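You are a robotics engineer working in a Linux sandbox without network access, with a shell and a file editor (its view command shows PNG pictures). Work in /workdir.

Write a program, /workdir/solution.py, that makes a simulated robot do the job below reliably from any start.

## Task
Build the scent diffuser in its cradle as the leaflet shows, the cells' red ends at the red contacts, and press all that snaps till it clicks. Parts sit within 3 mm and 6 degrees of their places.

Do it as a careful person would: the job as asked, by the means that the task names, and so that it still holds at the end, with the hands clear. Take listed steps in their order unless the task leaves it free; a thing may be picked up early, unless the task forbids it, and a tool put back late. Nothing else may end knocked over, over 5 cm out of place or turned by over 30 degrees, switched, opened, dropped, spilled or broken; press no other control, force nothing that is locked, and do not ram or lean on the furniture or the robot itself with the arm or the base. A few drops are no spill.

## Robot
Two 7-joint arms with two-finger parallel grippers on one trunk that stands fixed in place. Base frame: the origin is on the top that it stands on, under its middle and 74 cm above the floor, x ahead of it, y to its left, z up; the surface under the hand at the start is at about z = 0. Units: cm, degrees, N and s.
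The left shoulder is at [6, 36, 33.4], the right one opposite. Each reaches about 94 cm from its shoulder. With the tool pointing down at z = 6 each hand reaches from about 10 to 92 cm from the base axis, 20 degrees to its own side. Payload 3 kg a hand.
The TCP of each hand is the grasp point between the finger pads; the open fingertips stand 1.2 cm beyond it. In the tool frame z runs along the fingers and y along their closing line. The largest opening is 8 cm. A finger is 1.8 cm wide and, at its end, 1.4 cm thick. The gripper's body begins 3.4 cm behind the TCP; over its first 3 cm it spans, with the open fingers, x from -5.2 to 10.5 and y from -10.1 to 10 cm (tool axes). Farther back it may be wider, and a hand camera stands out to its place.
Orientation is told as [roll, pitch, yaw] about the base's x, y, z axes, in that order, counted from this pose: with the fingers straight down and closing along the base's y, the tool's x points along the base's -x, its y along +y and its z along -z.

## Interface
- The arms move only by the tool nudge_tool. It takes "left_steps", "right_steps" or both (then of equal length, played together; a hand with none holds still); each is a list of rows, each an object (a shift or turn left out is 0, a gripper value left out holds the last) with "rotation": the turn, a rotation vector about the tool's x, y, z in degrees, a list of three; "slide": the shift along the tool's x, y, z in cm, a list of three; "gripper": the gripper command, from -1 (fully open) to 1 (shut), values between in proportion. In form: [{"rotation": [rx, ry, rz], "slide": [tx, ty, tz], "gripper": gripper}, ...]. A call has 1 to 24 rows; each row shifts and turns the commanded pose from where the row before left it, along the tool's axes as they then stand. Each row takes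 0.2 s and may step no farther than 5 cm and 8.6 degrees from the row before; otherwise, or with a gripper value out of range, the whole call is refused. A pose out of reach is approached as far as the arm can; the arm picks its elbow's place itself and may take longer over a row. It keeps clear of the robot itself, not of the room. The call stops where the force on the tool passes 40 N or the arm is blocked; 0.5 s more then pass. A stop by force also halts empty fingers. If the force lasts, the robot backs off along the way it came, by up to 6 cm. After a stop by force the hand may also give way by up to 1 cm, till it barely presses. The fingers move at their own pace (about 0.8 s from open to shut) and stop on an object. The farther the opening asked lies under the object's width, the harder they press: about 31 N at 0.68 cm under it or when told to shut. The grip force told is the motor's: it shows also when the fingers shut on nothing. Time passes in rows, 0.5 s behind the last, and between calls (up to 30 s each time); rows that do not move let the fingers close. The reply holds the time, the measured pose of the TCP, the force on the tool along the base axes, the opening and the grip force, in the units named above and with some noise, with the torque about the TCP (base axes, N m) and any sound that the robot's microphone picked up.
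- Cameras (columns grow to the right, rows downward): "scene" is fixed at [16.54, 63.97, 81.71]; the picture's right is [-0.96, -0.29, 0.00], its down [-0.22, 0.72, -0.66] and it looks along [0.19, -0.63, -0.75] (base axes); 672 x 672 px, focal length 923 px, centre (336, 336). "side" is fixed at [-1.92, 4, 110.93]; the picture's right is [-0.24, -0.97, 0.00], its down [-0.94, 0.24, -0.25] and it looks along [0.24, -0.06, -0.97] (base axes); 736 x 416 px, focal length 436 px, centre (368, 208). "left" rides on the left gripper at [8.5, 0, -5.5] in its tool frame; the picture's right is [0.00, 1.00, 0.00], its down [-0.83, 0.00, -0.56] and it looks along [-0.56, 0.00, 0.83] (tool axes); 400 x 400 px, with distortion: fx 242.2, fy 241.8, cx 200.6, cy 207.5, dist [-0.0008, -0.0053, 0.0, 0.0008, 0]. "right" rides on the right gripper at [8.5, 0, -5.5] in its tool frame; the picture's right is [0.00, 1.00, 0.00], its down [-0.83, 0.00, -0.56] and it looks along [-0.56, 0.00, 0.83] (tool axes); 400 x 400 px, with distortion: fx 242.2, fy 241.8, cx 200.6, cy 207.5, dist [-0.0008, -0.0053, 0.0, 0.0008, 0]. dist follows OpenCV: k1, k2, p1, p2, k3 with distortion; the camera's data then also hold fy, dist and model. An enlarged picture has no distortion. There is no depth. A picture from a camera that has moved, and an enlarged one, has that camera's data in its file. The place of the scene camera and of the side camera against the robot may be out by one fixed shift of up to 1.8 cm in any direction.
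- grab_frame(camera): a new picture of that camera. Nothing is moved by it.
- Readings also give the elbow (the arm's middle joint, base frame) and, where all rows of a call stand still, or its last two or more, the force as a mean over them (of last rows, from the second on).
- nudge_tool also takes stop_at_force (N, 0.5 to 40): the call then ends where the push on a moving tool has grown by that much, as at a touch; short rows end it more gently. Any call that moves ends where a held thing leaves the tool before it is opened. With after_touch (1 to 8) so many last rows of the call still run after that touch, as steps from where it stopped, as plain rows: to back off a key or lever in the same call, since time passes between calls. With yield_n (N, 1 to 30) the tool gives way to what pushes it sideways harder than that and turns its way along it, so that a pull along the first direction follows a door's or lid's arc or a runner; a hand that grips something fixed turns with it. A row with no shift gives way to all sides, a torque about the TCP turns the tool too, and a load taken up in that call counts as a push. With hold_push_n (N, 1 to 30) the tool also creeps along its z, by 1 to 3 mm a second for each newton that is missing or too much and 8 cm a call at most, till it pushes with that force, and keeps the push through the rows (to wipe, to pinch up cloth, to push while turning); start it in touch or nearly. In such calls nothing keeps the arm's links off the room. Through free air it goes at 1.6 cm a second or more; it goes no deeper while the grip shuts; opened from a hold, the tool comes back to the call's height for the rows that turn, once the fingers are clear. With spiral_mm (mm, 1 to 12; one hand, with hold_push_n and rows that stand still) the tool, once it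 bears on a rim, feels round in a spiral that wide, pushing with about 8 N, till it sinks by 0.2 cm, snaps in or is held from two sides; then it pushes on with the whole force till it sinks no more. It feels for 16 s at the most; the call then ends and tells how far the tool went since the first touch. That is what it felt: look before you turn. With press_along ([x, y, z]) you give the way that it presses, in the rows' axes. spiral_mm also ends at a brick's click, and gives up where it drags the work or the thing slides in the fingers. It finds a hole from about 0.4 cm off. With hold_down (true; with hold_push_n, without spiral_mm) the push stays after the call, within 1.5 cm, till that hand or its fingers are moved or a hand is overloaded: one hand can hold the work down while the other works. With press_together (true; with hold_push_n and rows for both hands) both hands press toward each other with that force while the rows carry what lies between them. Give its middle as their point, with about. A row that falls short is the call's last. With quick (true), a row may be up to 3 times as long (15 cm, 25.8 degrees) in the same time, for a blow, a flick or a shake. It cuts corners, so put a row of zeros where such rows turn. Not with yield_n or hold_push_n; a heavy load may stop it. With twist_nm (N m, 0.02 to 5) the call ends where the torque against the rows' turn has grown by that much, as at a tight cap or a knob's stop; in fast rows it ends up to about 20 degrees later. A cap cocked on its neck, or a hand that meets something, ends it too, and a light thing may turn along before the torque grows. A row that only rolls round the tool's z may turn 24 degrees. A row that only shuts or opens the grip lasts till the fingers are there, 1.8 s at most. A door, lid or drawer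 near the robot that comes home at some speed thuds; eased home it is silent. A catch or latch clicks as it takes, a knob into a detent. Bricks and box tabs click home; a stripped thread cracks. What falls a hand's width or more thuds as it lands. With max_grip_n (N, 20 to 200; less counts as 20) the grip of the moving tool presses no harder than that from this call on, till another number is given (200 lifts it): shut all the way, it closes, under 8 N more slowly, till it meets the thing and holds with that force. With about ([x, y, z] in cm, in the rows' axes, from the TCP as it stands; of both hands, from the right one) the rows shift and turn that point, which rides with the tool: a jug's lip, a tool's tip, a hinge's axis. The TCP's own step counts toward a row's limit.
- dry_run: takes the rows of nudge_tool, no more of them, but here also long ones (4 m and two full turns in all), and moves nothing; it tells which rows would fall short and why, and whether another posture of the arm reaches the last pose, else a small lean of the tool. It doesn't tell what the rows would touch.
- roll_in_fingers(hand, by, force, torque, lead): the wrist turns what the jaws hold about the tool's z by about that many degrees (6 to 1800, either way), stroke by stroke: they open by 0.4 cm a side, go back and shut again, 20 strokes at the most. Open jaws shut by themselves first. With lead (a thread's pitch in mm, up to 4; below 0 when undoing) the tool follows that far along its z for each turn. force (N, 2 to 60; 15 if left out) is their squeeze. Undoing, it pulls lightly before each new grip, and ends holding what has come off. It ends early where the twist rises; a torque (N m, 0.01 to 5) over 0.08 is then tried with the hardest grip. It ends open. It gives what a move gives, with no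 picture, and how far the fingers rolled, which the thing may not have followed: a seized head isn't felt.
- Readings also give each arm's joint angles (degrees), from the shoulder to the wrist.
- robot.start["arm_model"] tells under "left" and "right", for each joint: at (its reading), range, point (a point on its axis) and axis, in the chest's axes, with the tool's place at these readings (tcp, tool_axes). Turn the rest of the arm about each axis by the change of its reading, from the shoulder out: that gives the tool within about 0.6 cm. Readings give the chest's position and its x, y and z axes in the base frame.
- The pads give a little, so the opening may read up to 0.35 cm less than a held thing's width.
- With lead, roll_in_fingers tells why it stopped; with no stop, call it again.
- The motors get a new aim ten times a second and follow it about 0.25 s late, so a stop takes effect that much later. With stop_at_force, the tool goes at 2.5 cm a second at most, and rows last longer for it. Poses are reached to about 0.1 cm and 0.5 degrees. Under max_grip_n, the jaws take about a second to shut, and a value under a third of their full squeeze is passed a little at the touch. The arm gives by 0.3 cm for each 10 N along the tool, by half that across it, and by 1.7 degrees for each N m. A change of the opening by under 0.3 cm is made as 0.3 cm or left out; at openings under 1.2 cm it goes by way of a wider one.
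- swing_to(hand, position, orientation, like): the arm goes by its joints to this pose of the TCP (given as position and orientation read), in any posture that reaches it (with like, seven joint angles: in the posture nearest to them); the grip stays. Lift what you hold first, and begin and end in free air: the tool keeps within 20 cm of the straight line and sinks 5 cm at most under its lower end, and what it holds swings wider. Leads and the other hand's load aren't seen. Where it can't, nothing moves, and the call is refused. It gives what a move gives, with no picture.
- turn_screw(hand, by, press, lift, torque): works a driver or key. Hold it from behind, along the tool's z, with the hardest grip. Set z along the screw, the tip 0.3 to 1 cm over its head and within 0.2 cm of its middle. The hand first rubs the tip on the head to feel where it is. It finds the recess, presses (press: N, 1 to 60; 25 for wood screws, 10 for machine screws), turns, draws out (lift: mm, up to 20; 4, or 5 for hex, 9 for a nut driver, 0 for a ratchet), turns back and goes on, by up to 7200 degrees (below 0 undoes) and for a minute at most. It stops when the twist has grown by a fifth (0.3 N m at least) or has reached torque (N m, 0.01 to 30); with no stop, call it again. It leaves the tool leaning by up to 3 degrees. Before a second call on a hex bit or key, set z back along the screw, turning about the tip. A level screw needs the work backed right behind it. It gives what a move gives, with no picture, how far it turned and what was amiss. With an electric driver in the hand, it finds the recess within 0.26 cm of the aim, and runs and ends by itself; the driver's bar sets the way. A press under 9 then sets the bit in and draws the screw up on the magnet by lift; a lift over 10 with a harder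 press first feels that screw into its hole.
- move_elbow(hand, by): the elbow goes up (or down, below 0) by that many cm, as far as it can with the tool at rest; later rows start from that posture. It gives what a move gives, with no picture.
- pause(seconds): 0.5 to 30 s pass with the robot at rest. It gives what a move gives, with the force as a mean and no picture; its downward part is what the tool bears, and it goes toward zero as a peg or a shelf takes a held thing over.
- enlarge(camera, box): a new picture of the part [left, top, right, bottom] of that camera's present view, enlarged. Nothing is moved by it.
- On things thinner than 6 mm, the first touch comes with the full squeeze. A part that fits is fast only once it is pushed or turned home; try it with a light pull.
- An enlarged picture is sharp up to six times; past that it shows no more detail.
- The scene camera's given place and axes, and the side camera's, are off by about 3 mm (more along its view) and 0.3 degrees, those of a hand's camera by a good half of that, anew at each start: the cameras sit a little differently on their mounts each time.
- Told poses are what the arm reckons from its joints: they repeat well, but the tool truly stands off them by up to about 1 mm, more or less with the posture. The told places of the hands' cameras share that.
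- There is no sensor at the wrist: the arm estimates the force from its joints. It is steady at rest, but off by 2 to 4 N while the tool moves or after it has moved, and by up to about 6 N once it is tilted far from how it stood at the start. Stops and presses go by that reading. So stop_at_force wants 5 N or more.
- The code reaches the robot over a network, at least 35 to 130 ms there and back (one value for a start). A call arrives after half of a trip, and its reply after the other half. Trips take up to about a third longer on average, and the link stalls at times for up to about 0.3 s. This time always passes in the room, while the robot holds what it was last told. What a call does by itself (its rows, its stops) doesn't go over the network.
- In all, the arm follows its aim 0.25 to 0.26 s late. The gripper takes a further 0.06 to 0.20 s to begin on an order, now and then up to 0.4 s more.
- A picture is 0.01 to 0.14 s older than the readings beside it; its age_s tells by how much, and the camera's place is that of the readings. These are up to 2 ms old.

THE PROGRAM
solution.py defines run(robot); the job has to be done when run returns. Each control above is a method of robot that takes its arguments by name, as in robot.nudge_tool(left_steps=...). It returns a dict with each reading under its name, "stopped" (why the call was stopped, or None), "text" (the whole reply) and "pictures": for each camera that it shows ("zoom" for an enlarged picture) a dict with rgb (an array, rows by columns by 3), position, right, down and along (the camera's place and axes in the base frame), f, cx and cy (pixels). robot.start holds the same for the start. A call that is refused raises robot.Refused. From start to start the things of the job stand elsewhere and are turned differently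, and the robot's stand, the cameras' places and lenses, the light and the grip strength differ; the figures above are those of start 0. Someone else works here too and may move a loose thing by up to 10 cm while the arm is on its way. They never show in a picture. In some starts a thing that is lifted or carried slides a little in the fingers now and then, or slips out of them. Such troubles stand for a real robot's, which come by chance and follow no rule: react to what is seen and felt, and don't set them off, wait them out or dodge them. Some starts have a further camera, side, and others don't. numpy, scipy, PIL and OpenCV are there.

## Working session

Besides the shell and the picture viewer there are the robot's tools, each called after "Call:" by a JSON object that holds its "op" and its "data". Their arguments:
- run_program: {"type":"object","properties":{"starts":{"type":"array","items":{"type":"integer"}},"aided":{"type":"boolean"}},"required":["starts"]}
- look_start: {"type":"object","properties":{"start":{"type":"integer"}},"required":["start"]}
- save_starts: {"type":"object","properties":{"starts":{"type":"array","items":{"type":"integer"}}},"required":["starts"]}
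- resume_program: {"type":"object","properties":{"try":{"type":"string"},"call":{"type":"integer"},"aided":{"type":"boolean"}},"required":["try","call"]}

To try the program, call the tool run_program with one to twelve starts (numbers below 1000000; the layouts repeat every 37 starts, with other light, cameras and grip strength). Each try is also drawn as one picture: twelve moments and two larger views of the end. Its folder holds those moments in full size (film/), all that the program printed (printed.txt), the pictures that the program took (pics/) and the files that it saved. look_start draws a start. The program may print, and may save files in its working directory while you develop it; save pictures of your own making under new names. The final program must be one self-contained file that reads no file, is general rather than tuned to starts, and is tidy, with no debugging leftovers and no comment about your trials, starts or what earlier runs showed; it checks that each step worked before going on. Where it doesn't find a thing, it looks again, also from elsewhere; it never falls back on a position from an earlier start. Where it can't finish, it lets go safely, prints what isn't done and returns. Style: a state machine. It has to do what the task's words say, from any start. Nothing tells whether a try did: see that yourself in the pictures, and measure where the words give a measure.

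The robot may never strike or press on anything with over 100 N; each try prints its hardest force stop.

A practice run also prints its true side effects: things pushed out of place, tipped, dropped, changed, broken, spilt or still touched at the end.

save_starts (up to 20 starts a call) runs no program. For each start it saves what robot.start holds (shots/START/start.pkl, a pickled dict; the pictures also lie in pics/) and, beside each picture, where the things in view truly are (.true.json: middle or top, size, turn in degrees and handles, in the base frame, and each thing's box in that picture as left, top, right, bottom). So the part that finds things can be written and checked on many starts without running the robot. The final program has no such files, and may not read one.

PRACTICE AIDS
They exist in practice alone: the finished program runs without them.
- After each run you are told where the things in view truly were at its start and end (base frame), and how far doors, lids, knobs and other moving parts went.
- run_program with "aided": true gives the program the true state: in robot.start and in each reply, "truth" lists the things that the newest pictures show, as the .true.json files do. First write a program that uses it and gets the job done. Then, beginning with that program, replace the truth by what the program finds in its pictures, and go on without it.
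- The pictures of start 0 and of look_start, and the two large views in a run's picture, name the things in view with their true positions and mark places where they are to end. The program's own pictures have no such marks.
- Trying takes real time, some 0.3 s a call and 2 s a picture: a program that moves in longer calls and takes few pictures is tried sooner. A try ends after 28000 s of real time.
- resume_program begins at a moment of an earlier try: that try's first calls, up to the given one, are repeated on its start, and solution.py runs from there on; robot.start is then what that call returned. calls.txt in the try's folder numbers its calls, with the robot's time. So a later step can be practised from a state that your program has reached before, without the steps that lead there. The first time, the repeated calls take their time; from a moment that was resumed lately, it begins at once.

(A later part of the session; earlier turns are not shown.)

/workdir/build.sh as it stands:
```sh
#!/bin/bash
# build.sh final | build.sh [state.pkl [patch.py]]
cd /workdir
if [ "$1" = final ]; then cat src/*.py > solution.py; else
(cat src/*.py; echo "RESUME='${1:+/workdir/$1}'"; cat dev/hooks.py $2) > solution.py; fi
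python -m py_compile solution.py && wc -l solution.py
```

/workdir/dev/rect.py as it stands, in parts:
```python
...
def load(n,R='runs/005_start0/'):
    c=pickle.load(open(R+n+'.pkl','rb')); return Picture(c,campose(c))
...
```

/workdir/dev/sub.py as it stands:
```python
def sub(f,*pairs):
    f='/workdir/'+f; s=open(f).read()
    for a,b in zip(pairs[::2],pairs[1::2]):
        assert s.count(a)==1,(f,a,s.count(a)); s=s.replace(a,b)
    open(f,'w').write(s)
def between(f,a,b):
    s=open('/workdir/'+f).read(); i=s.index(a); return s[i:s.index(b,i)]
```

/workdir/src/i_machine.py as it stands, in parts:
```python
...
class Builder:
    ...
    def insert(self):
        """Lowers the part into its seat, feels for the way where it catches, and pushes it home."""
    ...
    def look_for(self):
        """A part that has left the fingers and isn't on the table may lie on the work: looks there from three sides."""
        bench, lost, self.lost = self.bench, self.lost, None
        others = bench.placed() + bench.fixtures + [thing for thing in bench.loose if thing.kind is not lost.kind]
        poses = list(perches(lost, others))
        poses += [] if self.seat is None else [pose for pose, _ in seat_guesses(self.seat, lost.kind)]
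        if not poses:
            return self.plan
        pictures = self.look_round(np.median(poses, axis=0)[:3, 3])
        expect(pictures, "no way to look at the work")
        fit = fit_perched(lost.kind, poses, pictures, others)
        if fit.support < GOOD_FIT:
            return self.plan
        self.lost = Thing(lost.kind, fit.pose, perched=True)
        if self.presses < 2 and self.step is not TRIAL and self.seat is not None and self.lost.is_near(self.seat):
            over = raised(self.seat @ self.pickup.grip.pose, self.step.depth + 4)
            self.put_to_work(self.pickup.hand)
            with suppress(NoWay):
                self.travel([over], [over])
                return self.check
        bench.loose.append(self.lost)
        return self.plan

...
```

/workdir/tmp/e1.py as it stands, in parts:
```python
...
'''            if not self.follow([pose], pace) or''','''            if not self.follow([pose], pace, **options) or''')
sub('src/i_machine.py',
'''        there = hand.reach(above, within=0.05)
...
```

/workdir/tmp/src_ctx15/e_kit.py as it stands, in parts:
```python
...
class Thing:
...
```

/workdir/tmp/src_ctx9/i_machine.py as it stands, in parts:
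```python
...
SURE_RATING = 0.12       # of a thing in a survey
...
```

View /workdir/runs/066_start4009/film.png

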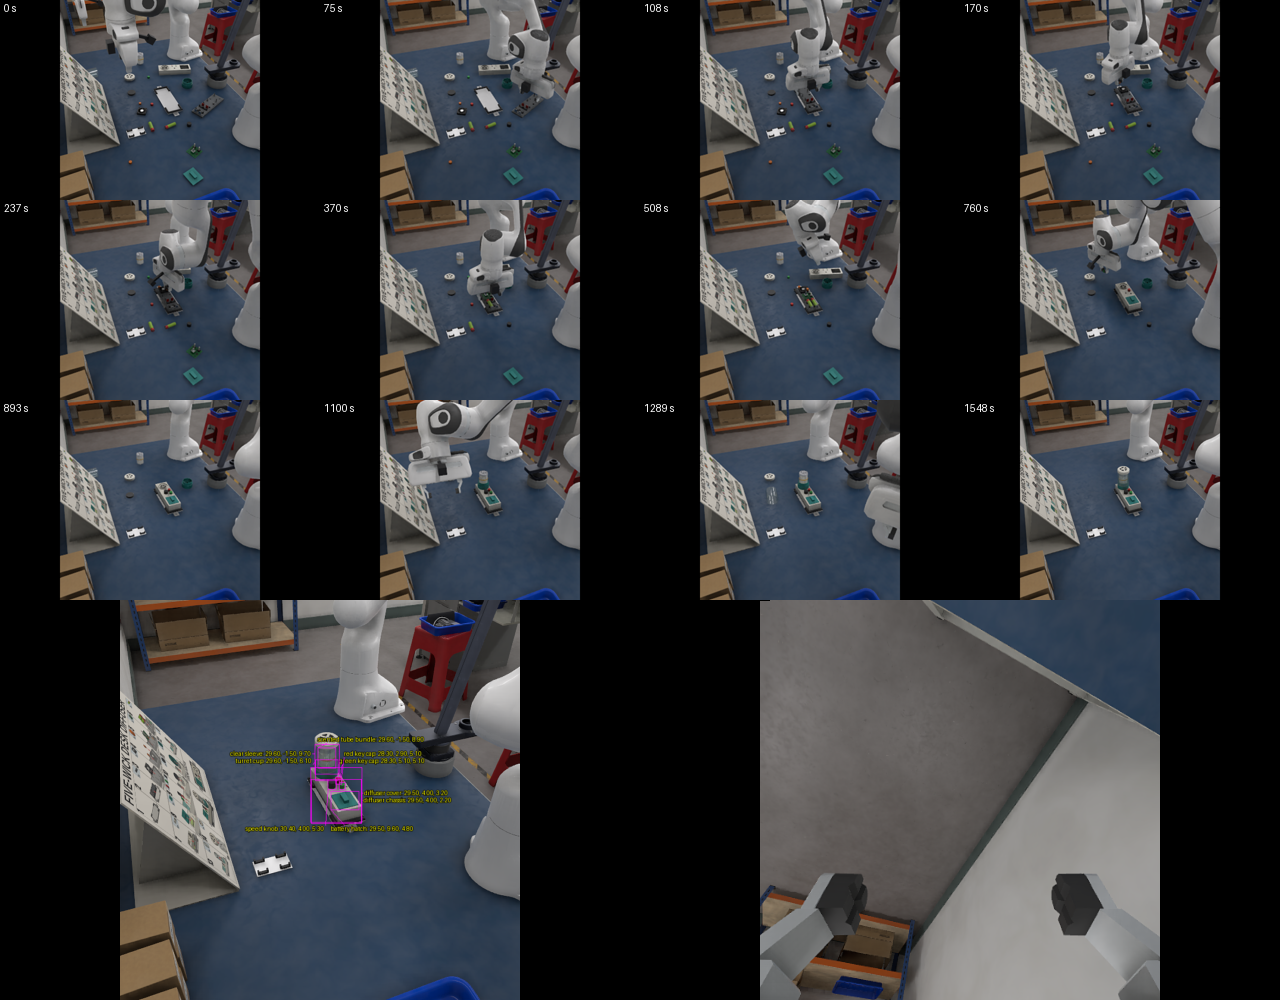

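View /workdir/runs/066_start4024/film.png

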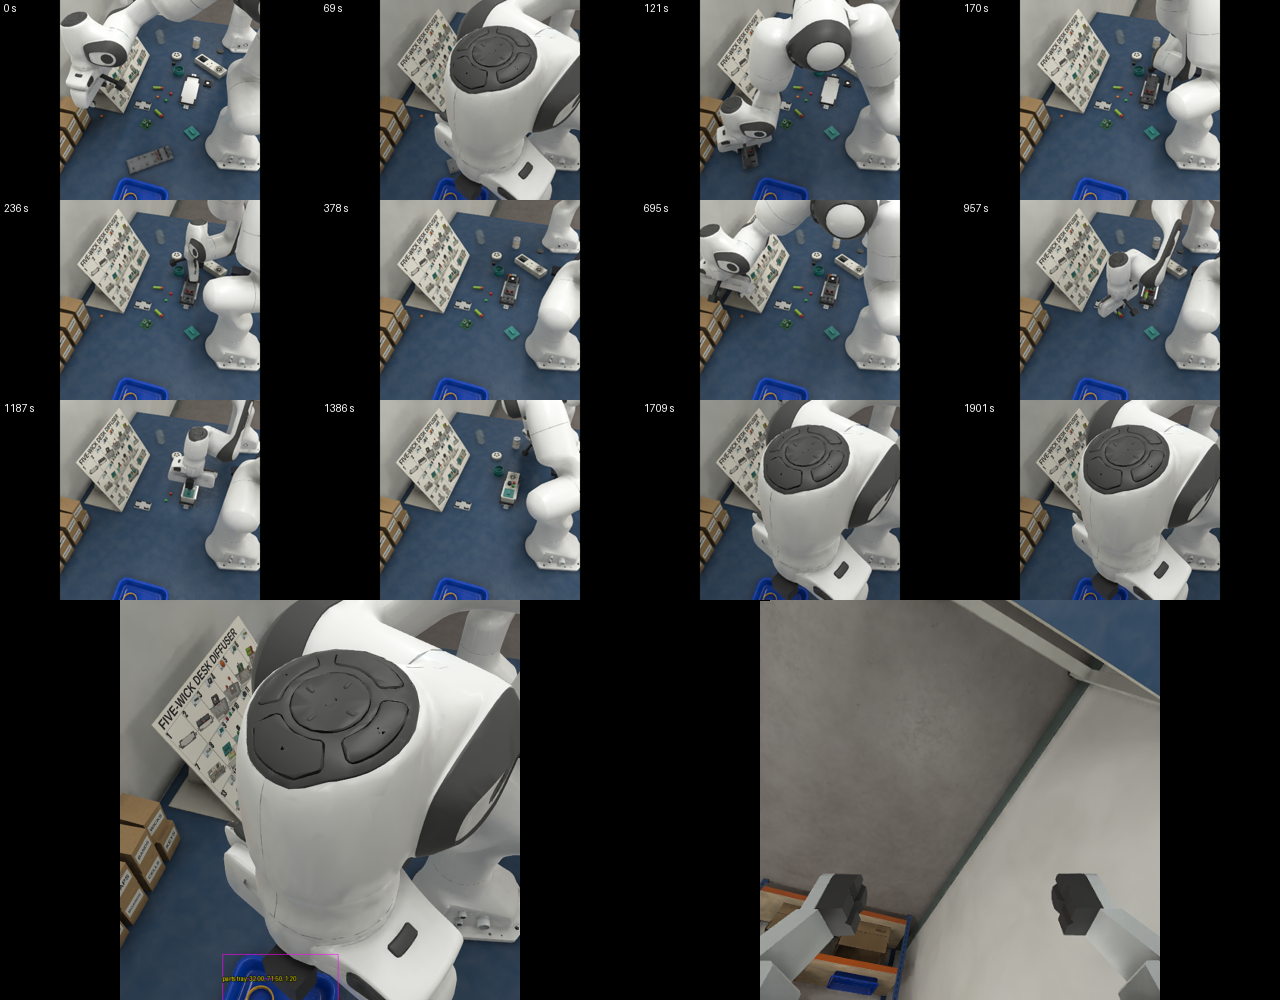

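```bash
cd /workdir; grep -v '^ ' runs/066_start4006/printed.txt | cut -c1-140 | head; ls runs/066_start4024 runs/066_start4024/film; ls runs/066_start4024/pics | wc -l; grep -n -i "stop" runs/066_start4024/calls.txt | head; for d in runs/*_start*; do n=${d##*start}; if [ $((n%37)) = 28 -o $((n%37)) = 10 ]; then echo -n "$d($((n%37))) "; fi; done
```

```text
chassis, check: the part doesn't sit right
fan, align: the work doesn't show
fan, align: the work doesn't show
fan retainer, align: the work doesn't show
fan retainer, align: the work doesn't show
fan retainer, align: the work doesn't show
fan retainer, check: the part is not on its seat
fan retainer, align: the work doesn't show
fan retainer, align: the work doesn't show
fan retainer, align: the work doesn't show
runs/066_start4024:
calls.txt
film
film.png
pics
printed.txt
solution.py

runs/066_start4024/film:
00_0s.png
01_69s.png
02_121s.png
03_170s.png
04_236s.png
05_378s.png
06_695s.png
07_957s.png
08_1187s.png
09_1386s.png
10_1709s.png
11_1901s.png
1048
runs/023_start47(10) runs/023_start65(28) runs/030_start65(28) runs/031_start102(28) runs/033_start65(28) runs/039_start84(10) runs/044_start139(28) runs/045_start139(28) runs/049_start1009(10) runs/049_start1027(28) runs/066_start4006(10) runs/066_start4024(28) 
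```

```bash
cd /workdir && grep -v '^ ' runs/066_start4006/printed.txt | cut -c1-100 | head -24; ls runs/066_start4006/pics | sed -n '1,4p;60,150p' | tr '\n' ' '; cat src/c_fitting.py
```

```text
chassis, check: the part doesn't sit right
fan, align: the work doesn't show
fan, align: the work doesn't show
fan retainer, align: the work doesn't show
fan retainer, align: the work doesn't show
fan retainer, align: the work doesn't show
fan retainer, check: the part is not on its seat
fan retainer, align: the work doesn't show
fan retainer, align: the work doesn't show
fan retainer, align: the work doesn't show
fan retainer, plan: Kind(name='fan retainer', shape=<<run_path>.Shape object at 0x7fdff16acc30>, col
circuit board, approach: the circuit board is not where it was
cell, carry: the hand was stopped on its way
cover, carry: the hand was stopped on its way
green key cap, approach: no way to the place
green key cap, approach: no way to the place
green key cap, grasp: the fingers didn't get round the part
green key cap, approach: no way to the place
green key cap, approach: no way to the place
green key cap, approach: no way to the place
green key cap, approach: no way to the place
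green key cap, plan: no way to take the part
green key cap, approach: no way to the place
green key cap, approach: no way to the place
000_left.json 000_left.png 000_right.json 000_right.png 042_zoom.png 043_zoom.json 043_zoom.png 044_zoom.json 044_zoom.png 046_zoom.json 046_zoom.png 047_zoom.json 047_zoom.png 048_zoom.json 048_zoom.png 050_zoom.json 050_zoom.png 052_zoom.json 052_zoom.png 053_zoom.json 053_zoom.png 054_zoom.json 054_zoom.png 055_zoom.json 055_zoom.png 064_zoom.json 064_zoom.png 065_zoom.json 065_zoom.png 066_zoom.json 066_zoom.png 067_zoom.json 067_zoom.png 084_zoom.json 084_zoom.png 085_zoom.json 085_zoom.png 086_zoom.json 086_zoom.png 087_zoom.json 087_zoom.png 094_zoom.json 094_zoom.png 095_zoom.json 095_zoom.png 096_zoom.json 096_zoom.png 097_zoom.json 097_zoom.png 098_zoom.json 098_zoom.png 1005_zoom.json 1005_zoom.png 1006_zoom.json 1006_zoom.png 1007_zoom.json 1007_zoom.png 1008_zoom.json 1008_zoom.png 100_zoom.json 100_zoom.png 101_zoom.json 101_zoom.png 1023_zoom.json 1023_zoom.png 1024_zoom.json 1024_zoom.png 1025_zoom.json 1025_zoom.png 1026_zoom.json 1026_zoom.png 102_zoom.json 102_zoom.png 1032_zoom.json 1032_zoom.png 1033_zoom.json 1033_zoom.png 1034_zoom.json 1034_zoom.png 1035_zoom.json 1035_zoom.png 1036_zoom.json 1036_zoom.png 1037_zoom.json 1037_zoom.png 1038_zoom.json 1038_zoom.png 1039_zoom.json 1039_zoom.png 103_zoom.json 103_zoom.png 1044_zoom.json 1044_zoom.png 1045_zoom.json 1045_zoom.png # ----------------------------------------------------------------------------
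# Pictures, and fitting a shape's edges to them
# ----------------------------------------------------------------------------

class Picture:
    """One pinhole picture from a hand; the camera's pose has the axes right, down and along."""

    def __init__(self, data, pose, hand):
        self.rgb, self.pose, self.eye, self.hand = data["rgb"], pose, pose[:3, 3], hand
        self.f, self.centre = data["f"], np.array([data["cx"], data["cy"]]) - 0.5
        self.size = np.array(self.rgb.shape[1::-1])

    @cached_property
    def soft(self):
        return cv2.GaussianBlur(self.rgb.astype(np.float32), (0, 0), 0.8)

    def project(self, points):
        local = (np.asarray(points, float) - self.eye) @ self.pose[:3, :3]
        depth = np.maximum(local[..., 2], 1e-3)
        return self.centre + self.f * local[..., :2] / depth[..., None], depth

    def shows(self, pixels, margin=0.0):
        return ((pixels >= margin) & (pixels <= self.size - 1 - margin)).all(-1)

    def sample(self, pixels, image=None):
        pixels = np.asarray(pixels, np.float32)
        return cv2.remap(self.soft if image is None else image, pixels[..., 0], pixels[..., 1],
                         cv2.INTER_LINEAR, borderMode=cv2.BORDER_REPLICATE)

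    def on_plane(self, pixels, z):
        local = (np.asarray(pixels, float) - self.centre) / self.f
        rays = np.concatenate([local, np.ones_like(local[..., :1])], -1) @ self.pose[:3, :3].T
        return self.eye + rays * ((z - self.eye[2]) / np.minimum(rays[..., 2], -1e-6))[..., None]


@dataclass
class Fit:
    pose: np.ndarray
    cov: np.ndarray
    support: float = 0.0
    count: int = 0

    def evidence(self):
        """For comparing poses that show different edges: each counts for the fit where it is seen, else against it."""
        return self.count * (self.support - 0.3)


@dataclass
class Crossings:
    """For each visible edge point: the picture's edges across it, in cm, and how a step of the pose moves it."""
    offsets: np.ndarray
    strengths: np.ndarray
    levers: np.ndarray
    pixel: np.ndarray
    index: np.ndarray

    def agreement(self, steps, blur):
        width = np.maximum(blur, 1.1 * self.pixel).astype(np.float32)[:, None, None]
        moved = (self.levers @ steps.T).astype(np.float32)[:, None, :]
        miss = (self.offsets[:, :, None] - moved) / width
        return self.strengths[:, :, None] * np.exp(-0.5 * np.minimum(miss * miss, 50))


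def visible_edges(shape, pose, eye, blockers):
    local_eye = carry(inverse(pose), eye)
    points, tangents = shape.edges(local_eye)
    index = np.flatnonzero(~shape.hides(points, local_eye))
    index = index[~hidden_by(blockers, carry(pose, points[index]), eye, 0.02)]
    return carry(pose, points[index]), tangents[index] @ pose[:3, :3].T, index


def edges_across(picture, pixels, normals, reach, keep=6):
    """The strongest edges within reach pixels along each normal: their offsets, and strengths from 0 to 1."""
    along = np.arange(-reach - 2, reach + 3)
    lines = pixels[:, None] + normals[:, None] * along[:, None]
    sideways = normals[:, None, ::-1] * (1, -1)
    profile = sum(picture.sample(lines + k * sideways) for k in (-4, -2, 0, 2, 4)) / 5
    profile = np.sqrt(profile + 8) * 16
    slope = np.linalg.norm(profile[:, 2:] - profile[:, :-2], axis=2) / 2
    slope *= picture.shows(lines[:, 1:-1], 1)
    before, here, after = slope[:, :-2], slope[:, 1:-1], slope[:, 2:]
    floor = 1.2 + 2.0 * np.percentile(here, 35)
    strength = np.where((here > before) & (here >= after), here ** 3 / (here ** 3 + floor ** 3), 0)
    strength *= 0.75 + 0.25 * here / (here + 6 * floor)
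    offset = along[2:-2] + 0.5 * (before - after) / np.minimum(before - 2 * here + after, -1e-6)
    best = np.argsort(-strength, axis=1)[:, :keep]
    return np.take_along_axis(offset, best, 1), np.take_along_axis(strength, best, 1)


def crossings(shape, pose, pictures, blockers, reach):
    found, seen = [], {}
    for picture in pictures:
        key = tuple(np.round(picture.eye, 1))
        if key not in seen:
            seen[key] = visible_edges(shape, pose, picture.eye, blockers)
        points, tangents, index = seen[key]
        pixels, depth = picture.project(points)
        run = (picture.project(points + 0.01 * tangents)[0] - pixels) * (depth / picture.f / 0.01)[:, None]
        use = picture.shows(pixels, 4) & (np.linalg.norm(run, axis=1) > 0.25) & (depth > 2)
        if not use.any():
            continue
        points, pixels, pixel = points[use], pixels[use], depth[use] / picture.f
        normals = unit(run[use])[:, ::-1] * (1, -1)
        offsets, strengths = edges_across(picture, pixels, normals, int(np.clip(reach / np.median(pixel), 4, 70)))
        inward = -((pixels - picture.centre) * normals).sum(1) / picture.f
        push = np.c_[normals, inward] @ picture.pose[:3, :3].T
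        levers = np.c_[push, np.radians(np.cross(points - pose[:3, 3], push))]
        found.append((offsets * pixel[:, None], strengths, levers, pixel, index[use]))
    if sum(len(item[0]) for item in found) < 8:
        return None
    offsets, strengths, levers, pixel, index = (np.concatenate(column) for column in zip(*found))
    return Crossings(offsets.astype(np.float32), strengths.astype(np.float32), levers, pixel, index)


def settle(cross, step, pull, prior, blurs):
    """Robust least squares on the step; pull is the way back to the expected pose, prior its information."""
    rows = np.arange(len(cross.pixel))
    information = prior
    for blur in blurs:
        agreement = cross.agreement(step[None], blur)[:, :, 0]
        best = agreement.argmax(1)
        weight = agreement[rows, best] / (np.maximum(blur, 1.1 * cross.pixel) ** 2) * min(1.0, 120 / len(rows))
        weighted = cross.levers.T * weight
        information = prior + weighted @ cross.levers
        step = np.linalg.solve(information, weighted @ cross.offsets[rows, best] + prior @ pull)
    return step, information


def search(cross, cov, sway):
    """The step within the covariance that lays most edges on the picture's edges."""
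    thin = slice(None, None, max(1, len(cross.pixel) // 220))
    some = Crossings(*(column[thin] for column in vars(cross).values()))
    root = np.linalg.cholesky(cov)
    dice = np.random.default_rng(0)
    tries = dice.normal(size=(900, 6)) * 1.2
    tries[0] = 0
    scale = 1.0
    while True:
        scale *= 0.45
        blur = 0.6 * scale * sway
        score = some.agreement(tries @ root.T, blur).max(1).mean(0) - 0.003 * (tries ** 2).sum(1)
        best = tries[np.argsort(-score)[:12]]
        if blur < 1.5 * np.median(some.pixel):
            return best[0] @ root.T
        tries = np.vstack([best, np.repeat(best, 35, axis=0) + dice.normal(size=(420, 6)) * scale])


def fit_shape(shape, pose, cov, pictures, blockers=()):
    """The pose, near the expected one, at which the shape's edges lie on those of the pictures."""
    probe = crossings(shape, pose, pictures, blockers, 0.0)
    if probe is None:
        return Fit(pose, cov)
    sway = float(np.sqrt(np.einsum("ij,jk,ik->i", probe.levers, cov, probe.levers).mean()))
    found, prior = pose, np.linalg.inv(cov)
    for share in (1.0, 0.4):
        cross = crossings(shape, found, pictures, blockers, 3.2 * share * sway)
        if cross is None:
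            return Fit(pose, cov)
        found = shifted(found, search(cross, share ** 2 * cov, share * sway))
    for width in (2.5, 1.5):
        cross = crossings(shape, found, pictures, blockers, 0.08)
        if cross is None:
            return Fit(pose, cov)
        blurs = np.median(cross.pixel) * np.linspace(width, 1.1, 6)
        step, information = settle(cross, np.zeros(6), step_between(found, pose), prior, blurs)
        found = shifted(found, step)
    support = cross.agreement(step[None], 1.5 * np.median(cross.pixel)).max(1).mean()
    return Fit(found, np.linalg.inv(information), float(support), len(cross.pixel))


def best_fit(fits, lead=0.0):
    """The best supported of the fits; a later one has to be better by the lead."""
    return reduce(lambda best, fit: fit if fit.support > best.support + lead else best, fits)
```

View /workdir/runs/066_start4006/film.png

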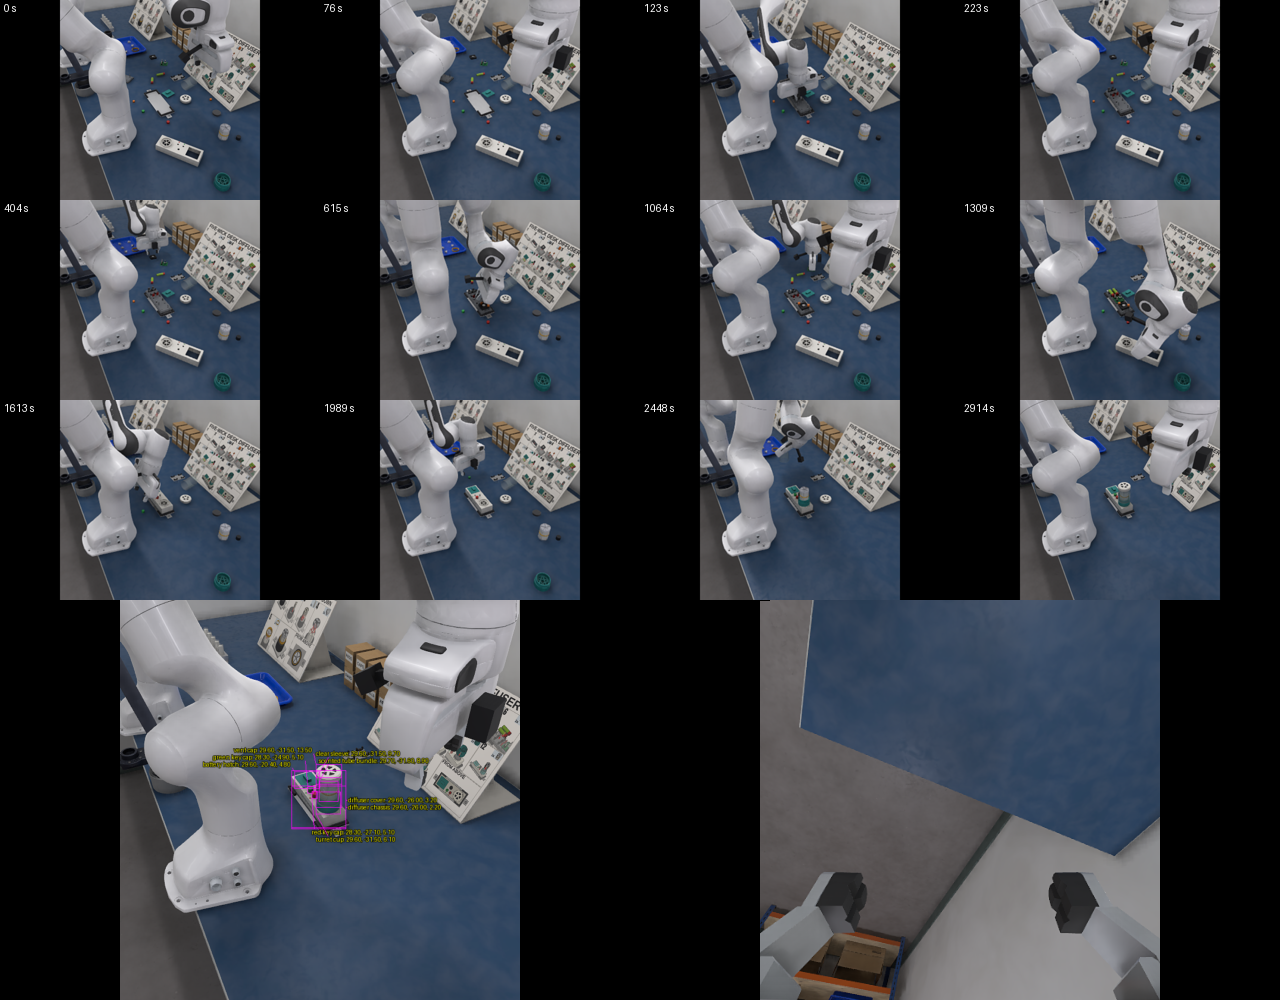

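```bash
cd /workdir && python - <<'E'
import glob,json,cv2,numpy as np,re
d='runs/066_start4006'
T={int(l.split()[0]):float(l.split()[1]) for l in open(d+'/calls.txt') if l.split()[0].isdigit()}
fs=sorted(glob.glob(d+'/pics/*_zoom.json'),key=lambda f:int(f.split('/')[-1].split('_')[0]))
last=None; groups=[]
for f in fs:
    n=int(f.split('/')[-1].split('_')[0]); J=json.load(open(f)); p=np.round(J['position'],1)
    if p[2]<30 and n<520:
        if last is None or np.abs(p-last).max()>.3: groups.append([p,[]])
        groups[-1][1].append(n)
    last=p
for p,ns in groups: print(p,ns,T.get(ns[0]))
E
```

```text
[14.6 12.7 12.5] [64, 65, 66, 67] 76.7
[14.3 12.6  8.9] [84, 85, 86, 87] 96.3
[ 39.7 -16.4  11.2] [94, 95, 96, 97, 98, 100, 101, 102, 103] 102.2
[ 29.6 -16.2   8.6] [110, 111, 112, 113] 114.0
[ 29.5 -16.4  11.9] [124, 125, 126, 127] 127.4
[ 29.7 -16.8  12.8] [141, 142, 143, 144, 158, 159, 160, 161] 141.3
[ 23.9 -25.1  18. ] [282, 283, 284, 285] 351.6
[ 38.  -25.4  15.6] [291, 292, 293, 294] 357.6
[ 25.4 -17.9  15.5] [299, 300, 301, 302] 362.8
[ 29.5 -16.6  11.1] [318, 319, 320, 321] 371.4
[ 37.1 -16.1  11.3] [329, 330, 331, 332, 333, 334, 335, 336, 337, 338] 380.3
[ 29.7 -16.3   8.9] [344, 345, 346, 347] 395.3
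[ 29.5 -16.4  12.2] [357, 358, 359, 360] 407.4
[ 29.7 -16.8  12.8] [370, 371, 372, 373] 415.5
[47.8 24.8 10.6] [379, 380, 381, 382] 420.5
[47.7 24.8  8.8] [395, 396, 397, 398] 425.7
[ 29.6 -22.2  12.4] [404, 405, 406, 407, 408, 409, 410, 411] 431.0
[ 29.6 -22.2  10.9] [416, 417, 418, 419, 420, 422, 423, 424, 425, 426, 427, 428] 440.5
[ 21.  -30.9  12.3] [433, 434, 435, 436, 437, 438, 439, 440, 441, 442, 443, 444] 445.5
[ 38.  -30.8  12.4] [450, 451, 452, 453, 454, 455, 456, 457] 462.6
[ 38.  -30.6  10.7] [462, 463, 464, 465, 466, 467, 468, 469] 475.1
[ 38.1 -30.7  13. ] [481] 485.6
[ 26.8 -12.2   7.8] [488] 489.0
[ 25.8 -12.8   6.6] [500] 497.4
[ 37.8 -25.3  10.1] [506, 507, 508, 509, 510, 511] 506.8
[ 33.4 -23.   10.2] [516, 517, 518, 519] 519.8
```

```bash
cd /workdir && python - <<'E'
import cv2,numpy as np
d='runs/066_start4006/pics/'
ns=[110,111,112,113,124,125,126,127,158,159,160,161,423,424,425,426]
ims=[cv2.putText(cv2.resize(cv2.imread(d+f'{n:03d}_zoom.png'),(300,300)),str(n),(5,20),0,.6,(0,255,255)) for n in ns]
cv2.imwrite('tmp/v.png',np.vstack([np.hstack(ims[i:i+4]) for i in range(0,16,4)]))
E
```

```text
(no output)
```

View /workdir/tmp/v.png

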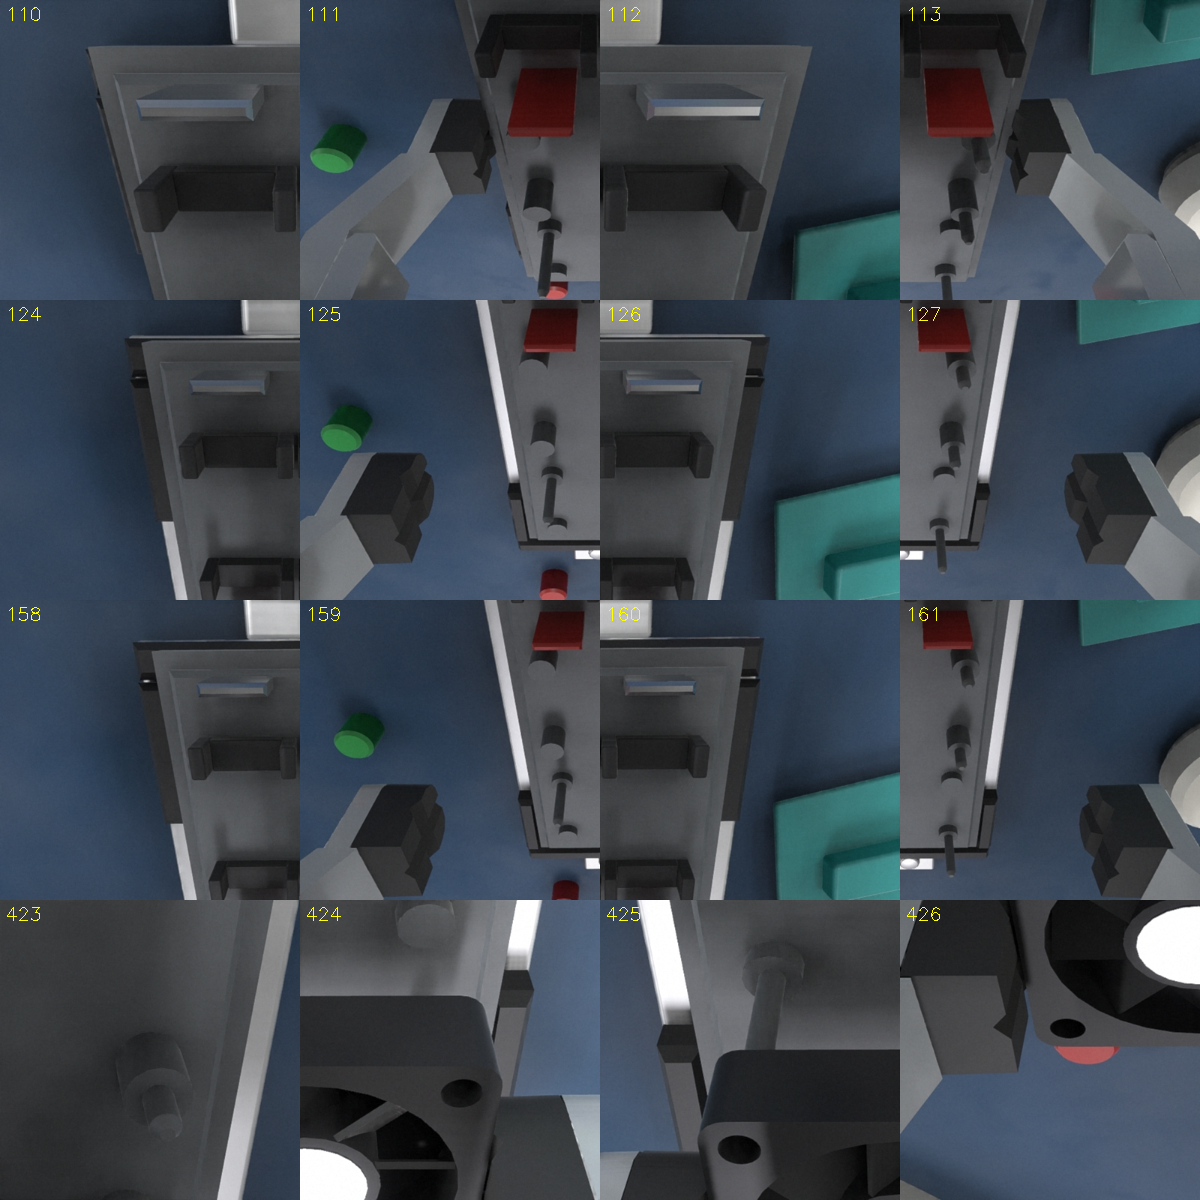

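```bash
cd /workdir && cat > tmp/e.py <<'E'
import sys; sys.path.insert(0,'dev')
from sub import *
sub('src/i_machine.py','''        self.lost = Thing(lost.kind, fit.pose, perched=True)
''','''        self.lost = Thing(lost.kind, fit.pose, perched=True)
        bench.loose = [thing for thing in bench.loose if thing.kind is not lost.kind or thing.rating > SURE_RATING]
''')
E
python tmp/e.py; cat > dev/p_first.py <<'E'
def patch(b):
    real=b.plan
    def plan():
        return b.finish if len(b.todo)<=13 else real()
    b.plan=plan
E
./build.sh "" dev/p_first.py
```

```text
2562 solution.py
```

Call:
{"op": "run_program", "data": {"starts": [4006,4024], "aided": true}}

```text
start 4006: the program ran to its end; ended at 305 s after 300 calls; force stops 0; side effects: none; picture: runs/067_start4006/film.png
truly, at the start (base frame, cm): diffuser chassis middle [19.3, 5.2, 1.6], turned -55.0 degrees; small fan middle [46.7, 16.3, 0.5], turned -97.0 degrees; circuit board middle [49.5, 6.2, 1.4], turned -125.0 degrees; filter pad middle [50.4, -44.9, 0.5], turned 61.0 degrees; scented tube bundle middle [43.3, -58.2, 3.4], turned 96.0 degrees; fan retainer middle [19.0, -19.7, 0.5], turned -44.0 degrees; fan retainer middle [53.9, -35.6, 0.5], turned -157.0 degrees; battery cell middle [34.7, -7.9, 0.7], turned -118.0 degrees; battery cell middle [41.8, -4.3, 0.7], turned -6.0 degrees; diffuser cover middle [23.3, -56.2, 1.7], turned 126.0 degrees; battery hatch middle [37.3, -21.7, 0.8], turned -167.0 degrees; speed knob middle [48.8, -61.3, 0.8], turned 2.0 degrees; green key cap middle [20.2, -28.5, 0.6], turned 106.0 degrees; red key cap middle [27.2, -40.1, 0.6], turned -6.0 degrees; turret cup middle [29.6, -74.4, 1.7], turned 123.0 degrees; clear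 sleeve middle [50.0, -21.4, 2.8], turned -89.0 degrees
truly, at the end (base frame, cm): diffuser chassis middle [29.6, -26.0, 2.2], turned -90.0 degrees; small fan middle [29.6, -31.5, 2.6], turned 0.0 degrees; circuit board middle [49.5, 6.2, 1.4], turned -125.0 degrees; filter pad middle [50.4, -44.9, 0.5], turned 61.0 degrees; scented tube bundle middle [43.3, -58.2, 3.4], turned 96.0 degrees; fan retainer middle [31.2, -33.1, 3.6], turned -56.0 degrees; fan retainer middle [28.0, -29.9, 3.6], turned 38.0 degrees; battery cell middle [34.7, -7.9, 0.7], turned -118.0 degrees; battery cell middle [41.8, -4.3, 0.7], turned -6.0 degrees; diffuser cover middle [23.3, -56.2, 1.7], turned 126.0 degrees; battery hatch middle [37.3, -21.7, 0.8], turned -167.0 degrees; speed knob middle [48.8, -61.3, 0.8], turned 2.0 degrees; green key cap middle [20.2, -28.5, 0.6], turned 106.0 degrees; red key cap middle [27.2, -40.1, 0.6], turned -6.0 degrees; turret cup middle [29.6, -74.4, 1.7], turned 123.0 degrees; clear sleeve middle [50.0, -21.4, 2.8], turned -89.0 degrees
Not done: circuit board, cell, cell, cover, battery hatch, red key cap, green key cap, speed knob, filter pad, turret cup, tube bundle, clear sleeve, vent cap

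start 4024: the program ran to its end; ended at 583 s after 434 calls; force stops 1, the hardest at 56 N; side effects: none; picture: runs/067_start4024/film.png
truly, at the start (base frame, cm): diffuser chassis middle [33.1, 49.1, 1.6], turned 36.0 degrees; small fan middle [16.8, 2.4, 0.5], turned 179.0 degrees; circuit board middle [39.6, 33.5, 1.4], turned -103.0 degrees; filter pad middle [13.2, -25.2, 0.5], turned -117.0 degrees; scented tube bundle middle [27.5, -25.1, 3.4], turned 118.0 degrees; fan retainer middle [60.2, 35.0, 0.5], turned 139.0 degrees; fan retainer middle [38.8, 17.5, 0.5], turned 81.0 degrees; battery cell middle [40.2, 11.8, 0.7], turned -169.0 degrees; battery cell middle [35.6, 26.9, 0.7], turned 147.0 degrees; diffuser cover middle [17.2, -10.0, 1.7], turned 147.0 degrees; battery hatch middle [19.4, 32.8, 0.8], turned -39.0 degrees; speed knob middle [36.8, -7.7, 0.8], turned 176.0 degrees; green key cap middle [34.4, 18.7, 0.6], turned 168.0 degrees; red key cap middle [33.2, 13.9, 0.6], turned 121.0 degrees; turret cup middle [32.7, -1.7, 1.7], turned -94.0 degrees; clear sleeve middle [49.5, -26.6, 2.8], turned -155.0 degrees
truly, at the end (base frame, cm): diffuser chassis middle [24.5, 9.0, 2.2], turned -90.0 degrees; small fan middle [24.6, 3.4, 2.6], turned -90.0 degrees; circuit board middle [39.6, 33.5, 1.4], turned -103.0 degrees; fan retainer middle [23.0, 5.0, 3.7], turned 2.0 degrees; battery cell middle [40.2, 11.8, 0.7], turned -169.0 degrees; battery cell middle [35.6, 26.9, 0.7], turned 147.0 degrees; diffuser cover middle [17.2, -10.0, 1.7], turned 147.0 degrees; battery hatch middle [19.4, 32.8, 0.8], turned -39.0 degrees; speed knob middle [36.8, -7.7, 0.8], turned 176.0 degrees; turret cup middle [32.7, -1.7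, 1.7], turned -94.0 degrees; vent cap middle [36.5, -13.9, 1.0], turned -112.0 degrees; parts tray middle [32.0, 71.5, 1.2], turned -90.0 degrees
Pressed hard, but not heard to click: fan retainer
Not done: circuit board, cell, cell, cover, battery hatch, red key cap, green key cap, speed knob, filter pad, turret cup, tube bundle, clear sleeve, vent cap
```

```bash
cd /workdir; grep -v '^ *dry' runs/067_start4006/log.txt | cut -c1-200 | head -90
```

```text
== step 0 chassis call 0 t 0 real 0
    001_chassis_prepare_calibrate s0.88 n182 p2 d[-0.05 -0.04  0.06  0.03 -0.05 -0.04]
    002_chassis_prepare_calibrate s0.88 n182 p2 d[-0.1  -0.18  0.03 -0.04 -0.04 -0.02]
  found 19/19 in 38s retainer(19,-19)0.42 retainer(54,-36)0.41 rack(49,-11)0.37 cap(43,-30)0.35 cell(42,-4)0.33 knob(49,-61)0.33 cradle(30,-26)0.33 fan(47,16)0.32 cover(24,-56)0.32 sleeve(47,-22)0.31 
  plan chassis left cost 0.5 at [19.2   5.61  1.47] yaw -55 lean 0 final True call 51
    003_chassis_approach_at s0.57 n1449 p4 d[-0.07 -0.09  0.03 -0.07 -0.08  0.21]
    004_chassis_carry_held s0.60 n1327 p4 d[ 0.03 -0.04 -0.01 -0.08 -0.07 -0.01]
  carry cost 0.6 seat [38.7, 50.1, 28.5, 91.8, -30.5, 46.4, -9.2]
    005_chassis_align_held s0.59 n1337 p4 d[ 0.04  0.01 -0.03 -0.11 -0.1   0.02]
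    006_chassis_align_work s0.67 n243 p6 d[-0.13 -0.37 -0.02  0.22 -0.04 -1.08]
    007_chassis_align_held s0.61 n1332 p4 d[-0.04  0.    0.04  0.06  0.2  -0.01]
    008_chassis_check_seat s0.62 n1432 p4 d[-0.08 -0.02  0.04 -0.09 -0.07 -0.03]
    TRUE chassis [-0.02 -0.12  1.6 ] y0 t0 
== step 1 fan call 113 t 114 real 104
  plan fan left cost 0.2 at [46.79 16.48  1.59] yaw -95 lean 15 final True call 113
    009_fan_approach_at s0.74 n296 p4 d[-0.06 -0.21 -0.07  0.04  0.16 -1.41]
    010_fan_carry_held s0.79 n255 p4 d[ 0.03  0.04  0.03 -0.46 -0.05 -0.13]
  carry cost 2.1 seat [62.3, 51.8, 7.5, 78.5, 9.8, 55.5, 60.9]
    011_fan_align_held s0.48 n267 p4 d[-0.04  0.05 -0.01 -0.14  0.32  0.8 ]
    012_fan_align_work s0.53 n680 p4 d[-0.1   0.06  0.01 -0.04 -0.    0.24]
    013_fan_align_held s0.77 n255 p4 d[-0.03 -0.03 -0.06  0.16 -0.39 -0.65]
    014_fan_align_work s0.54 n628 p4 d[ 0.03  0.03  0.04  0.01  0.03 -0.19]
     # 170 push 10   F[-0.9  2.7 10. ] w3.9 off[ 0.07 -0.08 -0.01]
    015_fan_check_seat s0.77 n286 p1 d[ 0.06 -0.07 -0.01  0.09 -0.08  0.4 ]
    TRUE fan [ 5.57 -0.04  2.  ] y90 t0 
== step 2 fan retainer call 175 t 162 real 139
  plan retainer left cost 0.6 at [ 19.19 -19.34   1.6 ] yaw -120 lean 16 final True call 175
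    016_retainer_approach_at s0.82 n119 p1 d[-0.19 -0.32 -0.02 -0.07  0.08  0.  ]
    017_retainer_carry_held s0.78 n72 p1 d[-0.06  0.05 -0.01 -0.09 -0.13  0.  ]
  carry cost 2.0 seat [45.7, 53.9, 27.5, 84.9, -10.0, 40.0, -65.9]
    018_retainer_align_held s0.82 n71 p1 d[-0.02 -0.   -0.02 -0.1   0.01  0.  ]
    019_retainer_align_work s0.56 n838 p4 d[-0.09 -0.13  0.05 -0.02 -0.07  0.43]
    020_retainer_align_held s0.83 n71 p1 d[ 0.01 -0.03  0.03  0.04  0.06 -0.  ]
    021_retainer_align_work s0.57 n769 p4 d[-0.   -0.01  0.05  0.06  0.02  0.03]
     # 218  row 8 (left hand): touch  F[-0.3  1.  -0.1] w1.07 off[0.03 0.   0.14]
     # 219 push 8   F[-2.7  2.8  6.9] w1.07 off[ 0.03 -0.05  0.12]
     # 220 push 15   F[-4.5  6.9 14.5] w1.07 off[ 0.04 -0.05  0.11]
     # 221 push 21   F[-4.4  8.9 21.3] w1.07 off[ 0.05 -0.05  0.09]
     # 232 push 10   F[-1.4  7.  10.3] w0.0 z2.48
     # 233 push 18   F[-3.4  8.5 18.3] w0.0 z2.39
     # 234 push 24   F[-3.1 10.  23.6] w0.0 z2.38
     # 235 push 30   F[-4.3 12.4 29.3] w0.0 z2.35
     # 237   {'heard': 'snap'} F[-0.5  1.2  0.1] w0.0 z4.69
    TRUE fan retainer [7.04 1.59 3.  ] y34 t0 clicked
== step 3 fan retainer call 239 t 228 real 185
  plan retainer right cost 2.1 at [ 54.16 -35.52   1.69] yaw -180 lean 30 final True call 239
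    022_retainer_approach_at s0.78 n128 p1 d[-0.28 -0.23 -0.06 -0.    0.03 -0.  ]
    023_retainer_carry_held s0.80 n82 p1 d[ 0.03  0.03  0.03 -0.13 -0.01 -0.  ]
  carry cost 2.5 seat [-10.0, 0.1, 25.3, 166.2, -0.3, 43.4, -0.2]
    024_retainer_align_held s0.83 n83 p1 d[-0.01 -0.03 -0.05  0.17  0.02  0.  ]
    025_retainer_align_work s0.54 n790 p4 d[ 0.09  0.11 -0.03  0.09 -0.03 -0.67]
    026_retainer_align_held s0.81 n83 p1 d[-0.01  0.02  0.03 -0.06  0.01 -0.  ]
    027_retainer_align_work s0.54 n748 p4 d[-0.04 -0.02 -0.03  0.08 -0.05 -0.02]
     ~ slid #286 t285.4 (held 14.5s) align [-0.42 -0.02  1.03] -> [-0.66  0.03  0.97] [ 28.  -29.8   4.3] y38.0 t0 w1.05 tcp[ 27.91 -29.86   5.47]
     # 289  row 7 (right hand): touch  F[-0.8 -2.6  0.4] w1.05 off[ 0.01 -0.07  0.22]
     # 290 push 8   F[-0.5 -3.1  7.3] w1.05 off[ 0.02 -0.02  0.2 ]
     # 291 push 15   F[-3.4 -0.7 15.1] w1.05 off[ 0.03 -0.06  0.19]
     # 292 push 21  {'heard': 'snap'} F[-5.5 -3.2 24. ] w1.05 off[ 0.   -0.04  0.07]
    TRUE fan retainer [ 3.93 -1.49  3.  ] y128 t0 clicked
== step 4 circuit board call 296 t 299 real 233
END todo 13 call 300 t 305 real 235
cpu 56.459081623 MB 275
```

```bash
cd /workdir && sed -n '/== step 2/,$p' runs/067_start4024/log.txt | grep -v '^ *dry' | cut -c1-230 | head -90
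```

```text
== step 2 fan retainer call 216 t 200 real 163
  plan retainer left cost 0.2 at [38.81 17.35  1.4 ] yaw -165 lean 0 final True call 216
    019_retainer_approach_at s0.82 n129 p1 d[-0.04  0.11 -0.03  0.02  0.02 -0.  ]
    020_retainer_carry_held s0.81 n75 p1 d[ 0.07  0.02  0.09  0.09 -0.06 -0.  ]
  carry cost 0.3 seat [71.7, 10.3, -10.4, 156.2, 8.8, 13.8, -112.3]
    021_retainer_align_held s0.78 n76 p1 d[-0.14  0.02 -0.09 -0.01 -0.1  -0.  ]
    022_retainer_align_work s0.50 n790 p4 d[-0.03  0.06  0.   -0.07 -0.01  0.19]
    023_retainer_align_held s0.78 n74 p1 d[ 0.07 -0.02  0.    0.13  0.24  0.  ]
    024_retainer_align_work s0.56 n663 p4 d[ 0.01  0.   -0.02 -0.09  0.05 -0.06]
     # 255  row 7 (left hand): touch  F[-0.6  1.3  3. ] w1.08 off[-0.01 -0.    0.22]
     # 256 push 8   F[-1.9  1.9  7.9] w1.08 off[ 0.02 -0.03  0.21]
     # 257 push 15   F[-3.1  1.9 15.3] w1.08 off[ 0.04 -0.07  0.17]
     # 258 push 21  {'heard': 'snap'} F[-3.5  2.  17.8] w1.08 off[ 0.02 -0.07  0.08]
    TRUE fan retainer [7.1 1.6 3. ] y171 t0 clicked
== step 3 fan retainer call 262 t 246 real 199
  plan retainer left cost 1.8 at [57.13 35.63  1.51] yaw -105 lean 8 final True call 262
    025_retainer_approach_at s0.73 n130 p1 d[ 0.1   0.09  0.02 -0.    0.03 -0.  ]
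     # 271  row 24 (left hand): touch  F[-1.3 -1.8  0. ] w8.0
  !! grasp: the fingers didn't get round the part call 274 t 295 (array([57.34, 35.65,  8.73]), 8.0, [36.0, 25.2, -35.1, 130.8, 39.3, 36.4, -135.1])
  plan retainer left cost 1.9 at [57.22 34.17  1.53] yaw -75 lean 8 final True call 274
     # 279  row 2 (left hand): the force on the tool passed its limit at 56 N (the readings are from after the stop)  F[-3.7 -1.6  2.6] w8.0
  !! approach: the hand was stopped on its way call 279 t 328 (array([57.29, 34.17,  9.17]), 8.0, [29.8, 21.0, -26.1, 135.0, 43.7, 26.7, -110.0])
  found 14/14 in 23s cap(33,14)0.48 cap(37,-14)0.44 sleeve(51,-30)0.43 cap(34,19)0.43 cover(17,-10)0.42 hatch(19,33)0.41 bundle(27,-25)0.39 pad(13,-25)0.39 knob(37,-8)0.38 retainer(60,35)0.36 cell(40,12)0.34 cell(36,27)0.33 cup(33
  plan retainer left cost 1.9 at [57.18 34.1   1.51] yaw -75 lean 8 final True call 331
    026_retainer_approach_at s0.79 n130 p1 d[ 0.06  0.05 -0.04  0.    0.06 -0.  ]
     # 339  row 3 (left hand): touch  F[-2.3 -0.4  1.5] w8.0
  !! grasp: the fingers didn't get round the part call 342 t 415 (array([57.25, 34.03, 12.32]), 8.0, [-17.6, 14.5, 18.3, 137.7, 9.6, 24.9, -84.6])
  plan retainer left cost 5.0 at [57.55 33.43  1.56] yaw -60 lean 16 final True call 342
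    027_retainer_approach_at s0.77 n130 p1 d[ 0.03 -0.01 -0.02  0.02  0.02 -0.  ]
     # 348  row 3 (left hand): touch  F[-4.  -1.6  4.6] w8.0
  !! grasp: the fingers didn't get round the part call 351 t 452 (array([57.87, 33.5 , 14.24]), 8.0, [-20.5, 11.9, 22.5, 139.7, 22.7, 20.4, -80.3])
  plan retainer left cost 5.3 at [57.28 35.69  1.57] yaw 75 lean 15 final True call 351
    028_retainer_approach_at s0.65 n130 p1 d[ 0.11  0.03  0.01  0.01 -0.   -0.  ]
     ~ moved #364 grasp fan retainer [60.2 35.   0.5] y139.0 t0 -> [57.4 35.7  0.5] y134.0 t1
    029_retainer_carry_held s0.81 n86 p1 d[-0.   -0.01  0.08  0.43  0.19  0.  ]
  carry cost 1.9 seat [8.1, 12.6, 49.0, 154.0, -19.4, 33.9, 15.3]
    030_retainer_align_held s0.75 n87 p1 d[-0.02 -0.03 -0.01  0.27 -0.08  0.  ]
    031_retainer_align_work s0.53 n731 p4 d[ 0.03 -0.11 -0.04 -0.04  0.1  -0.01]
    032_retainer_align_held s0.79 n87 p1 d[ 0.02  0.02 -0.01  0.15  0.25 -0.  ]
    033_retainer_align_work s0.52 n636 p4 d[-0.01  0.01 -0.01 -0.09  0.09  0.04]
     # 392  row 7 (left hand): touch  F[-0.5 -0.3  1.8] w1.08 off[0.   0.01 0.2 ]
     # 393 push 8   F[-1.7  1.6  9.6] w1.08 off[0.   0.01 0.18]
     # 394 push 15   F[-3.   3.6 17.2] w1.08 off[0.   0.01 0.16]
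     # 395 push 21   F[-3.5  4.6 21.2] w1.08 off[0.   0.01 0.15]
     # 405  row 7 (left hand): touch  F[-0.6 -2.2  1.6] w0.0 z2.56
     # 406 push 10   F[-1.1 -2.  10.7] w0.0 z2.51
     # 407 push 18   F[-0.3  1.1 18.3] w0.0 z2.42
     # 408 push 24   F[-2.8  2.4 23.1] w0.0 z2.41
     # 409 push 30   F[-4.3  3.6 30.3] w0.0 z2.39
    034_retainer_check_seat s0.79 n129 p1 d[-0.03  0.02  0.24  0.09  0.36  0.  ]
    TRUE fan retainer [ 3.89 -1.62  3.1 ] y92 t0 
     # 420  row 7 (left hand): touch  F[-1.  -0.1  2.6] w0.0 z2.55
     # 421 push 10   F[-1.9 -0.4  9.8] w0.0 z2.52
     # 422 push 18   F[-3.5  0.9 16.8] w0.0 z2.44
     # 423 push 24   F[-4.2  1.8 21.3] w0.0 z2.43
     # 424 push 30   F[-6.6  4.5 32.7] w0.0 z2.40
    035_retainer_check_seat s0.79 n129 p1 d[-0.01  0.01  0.22  0.09  0.34 -0.  ]
    TRUE fan retainer [ 3.89 -1.52  3.1 ] y92 t0 
== step 4 circuit board call 429 t 574 real 521
END todo 13 call 434 t 583 real 524
cpu 226.861679562 MB 277
```

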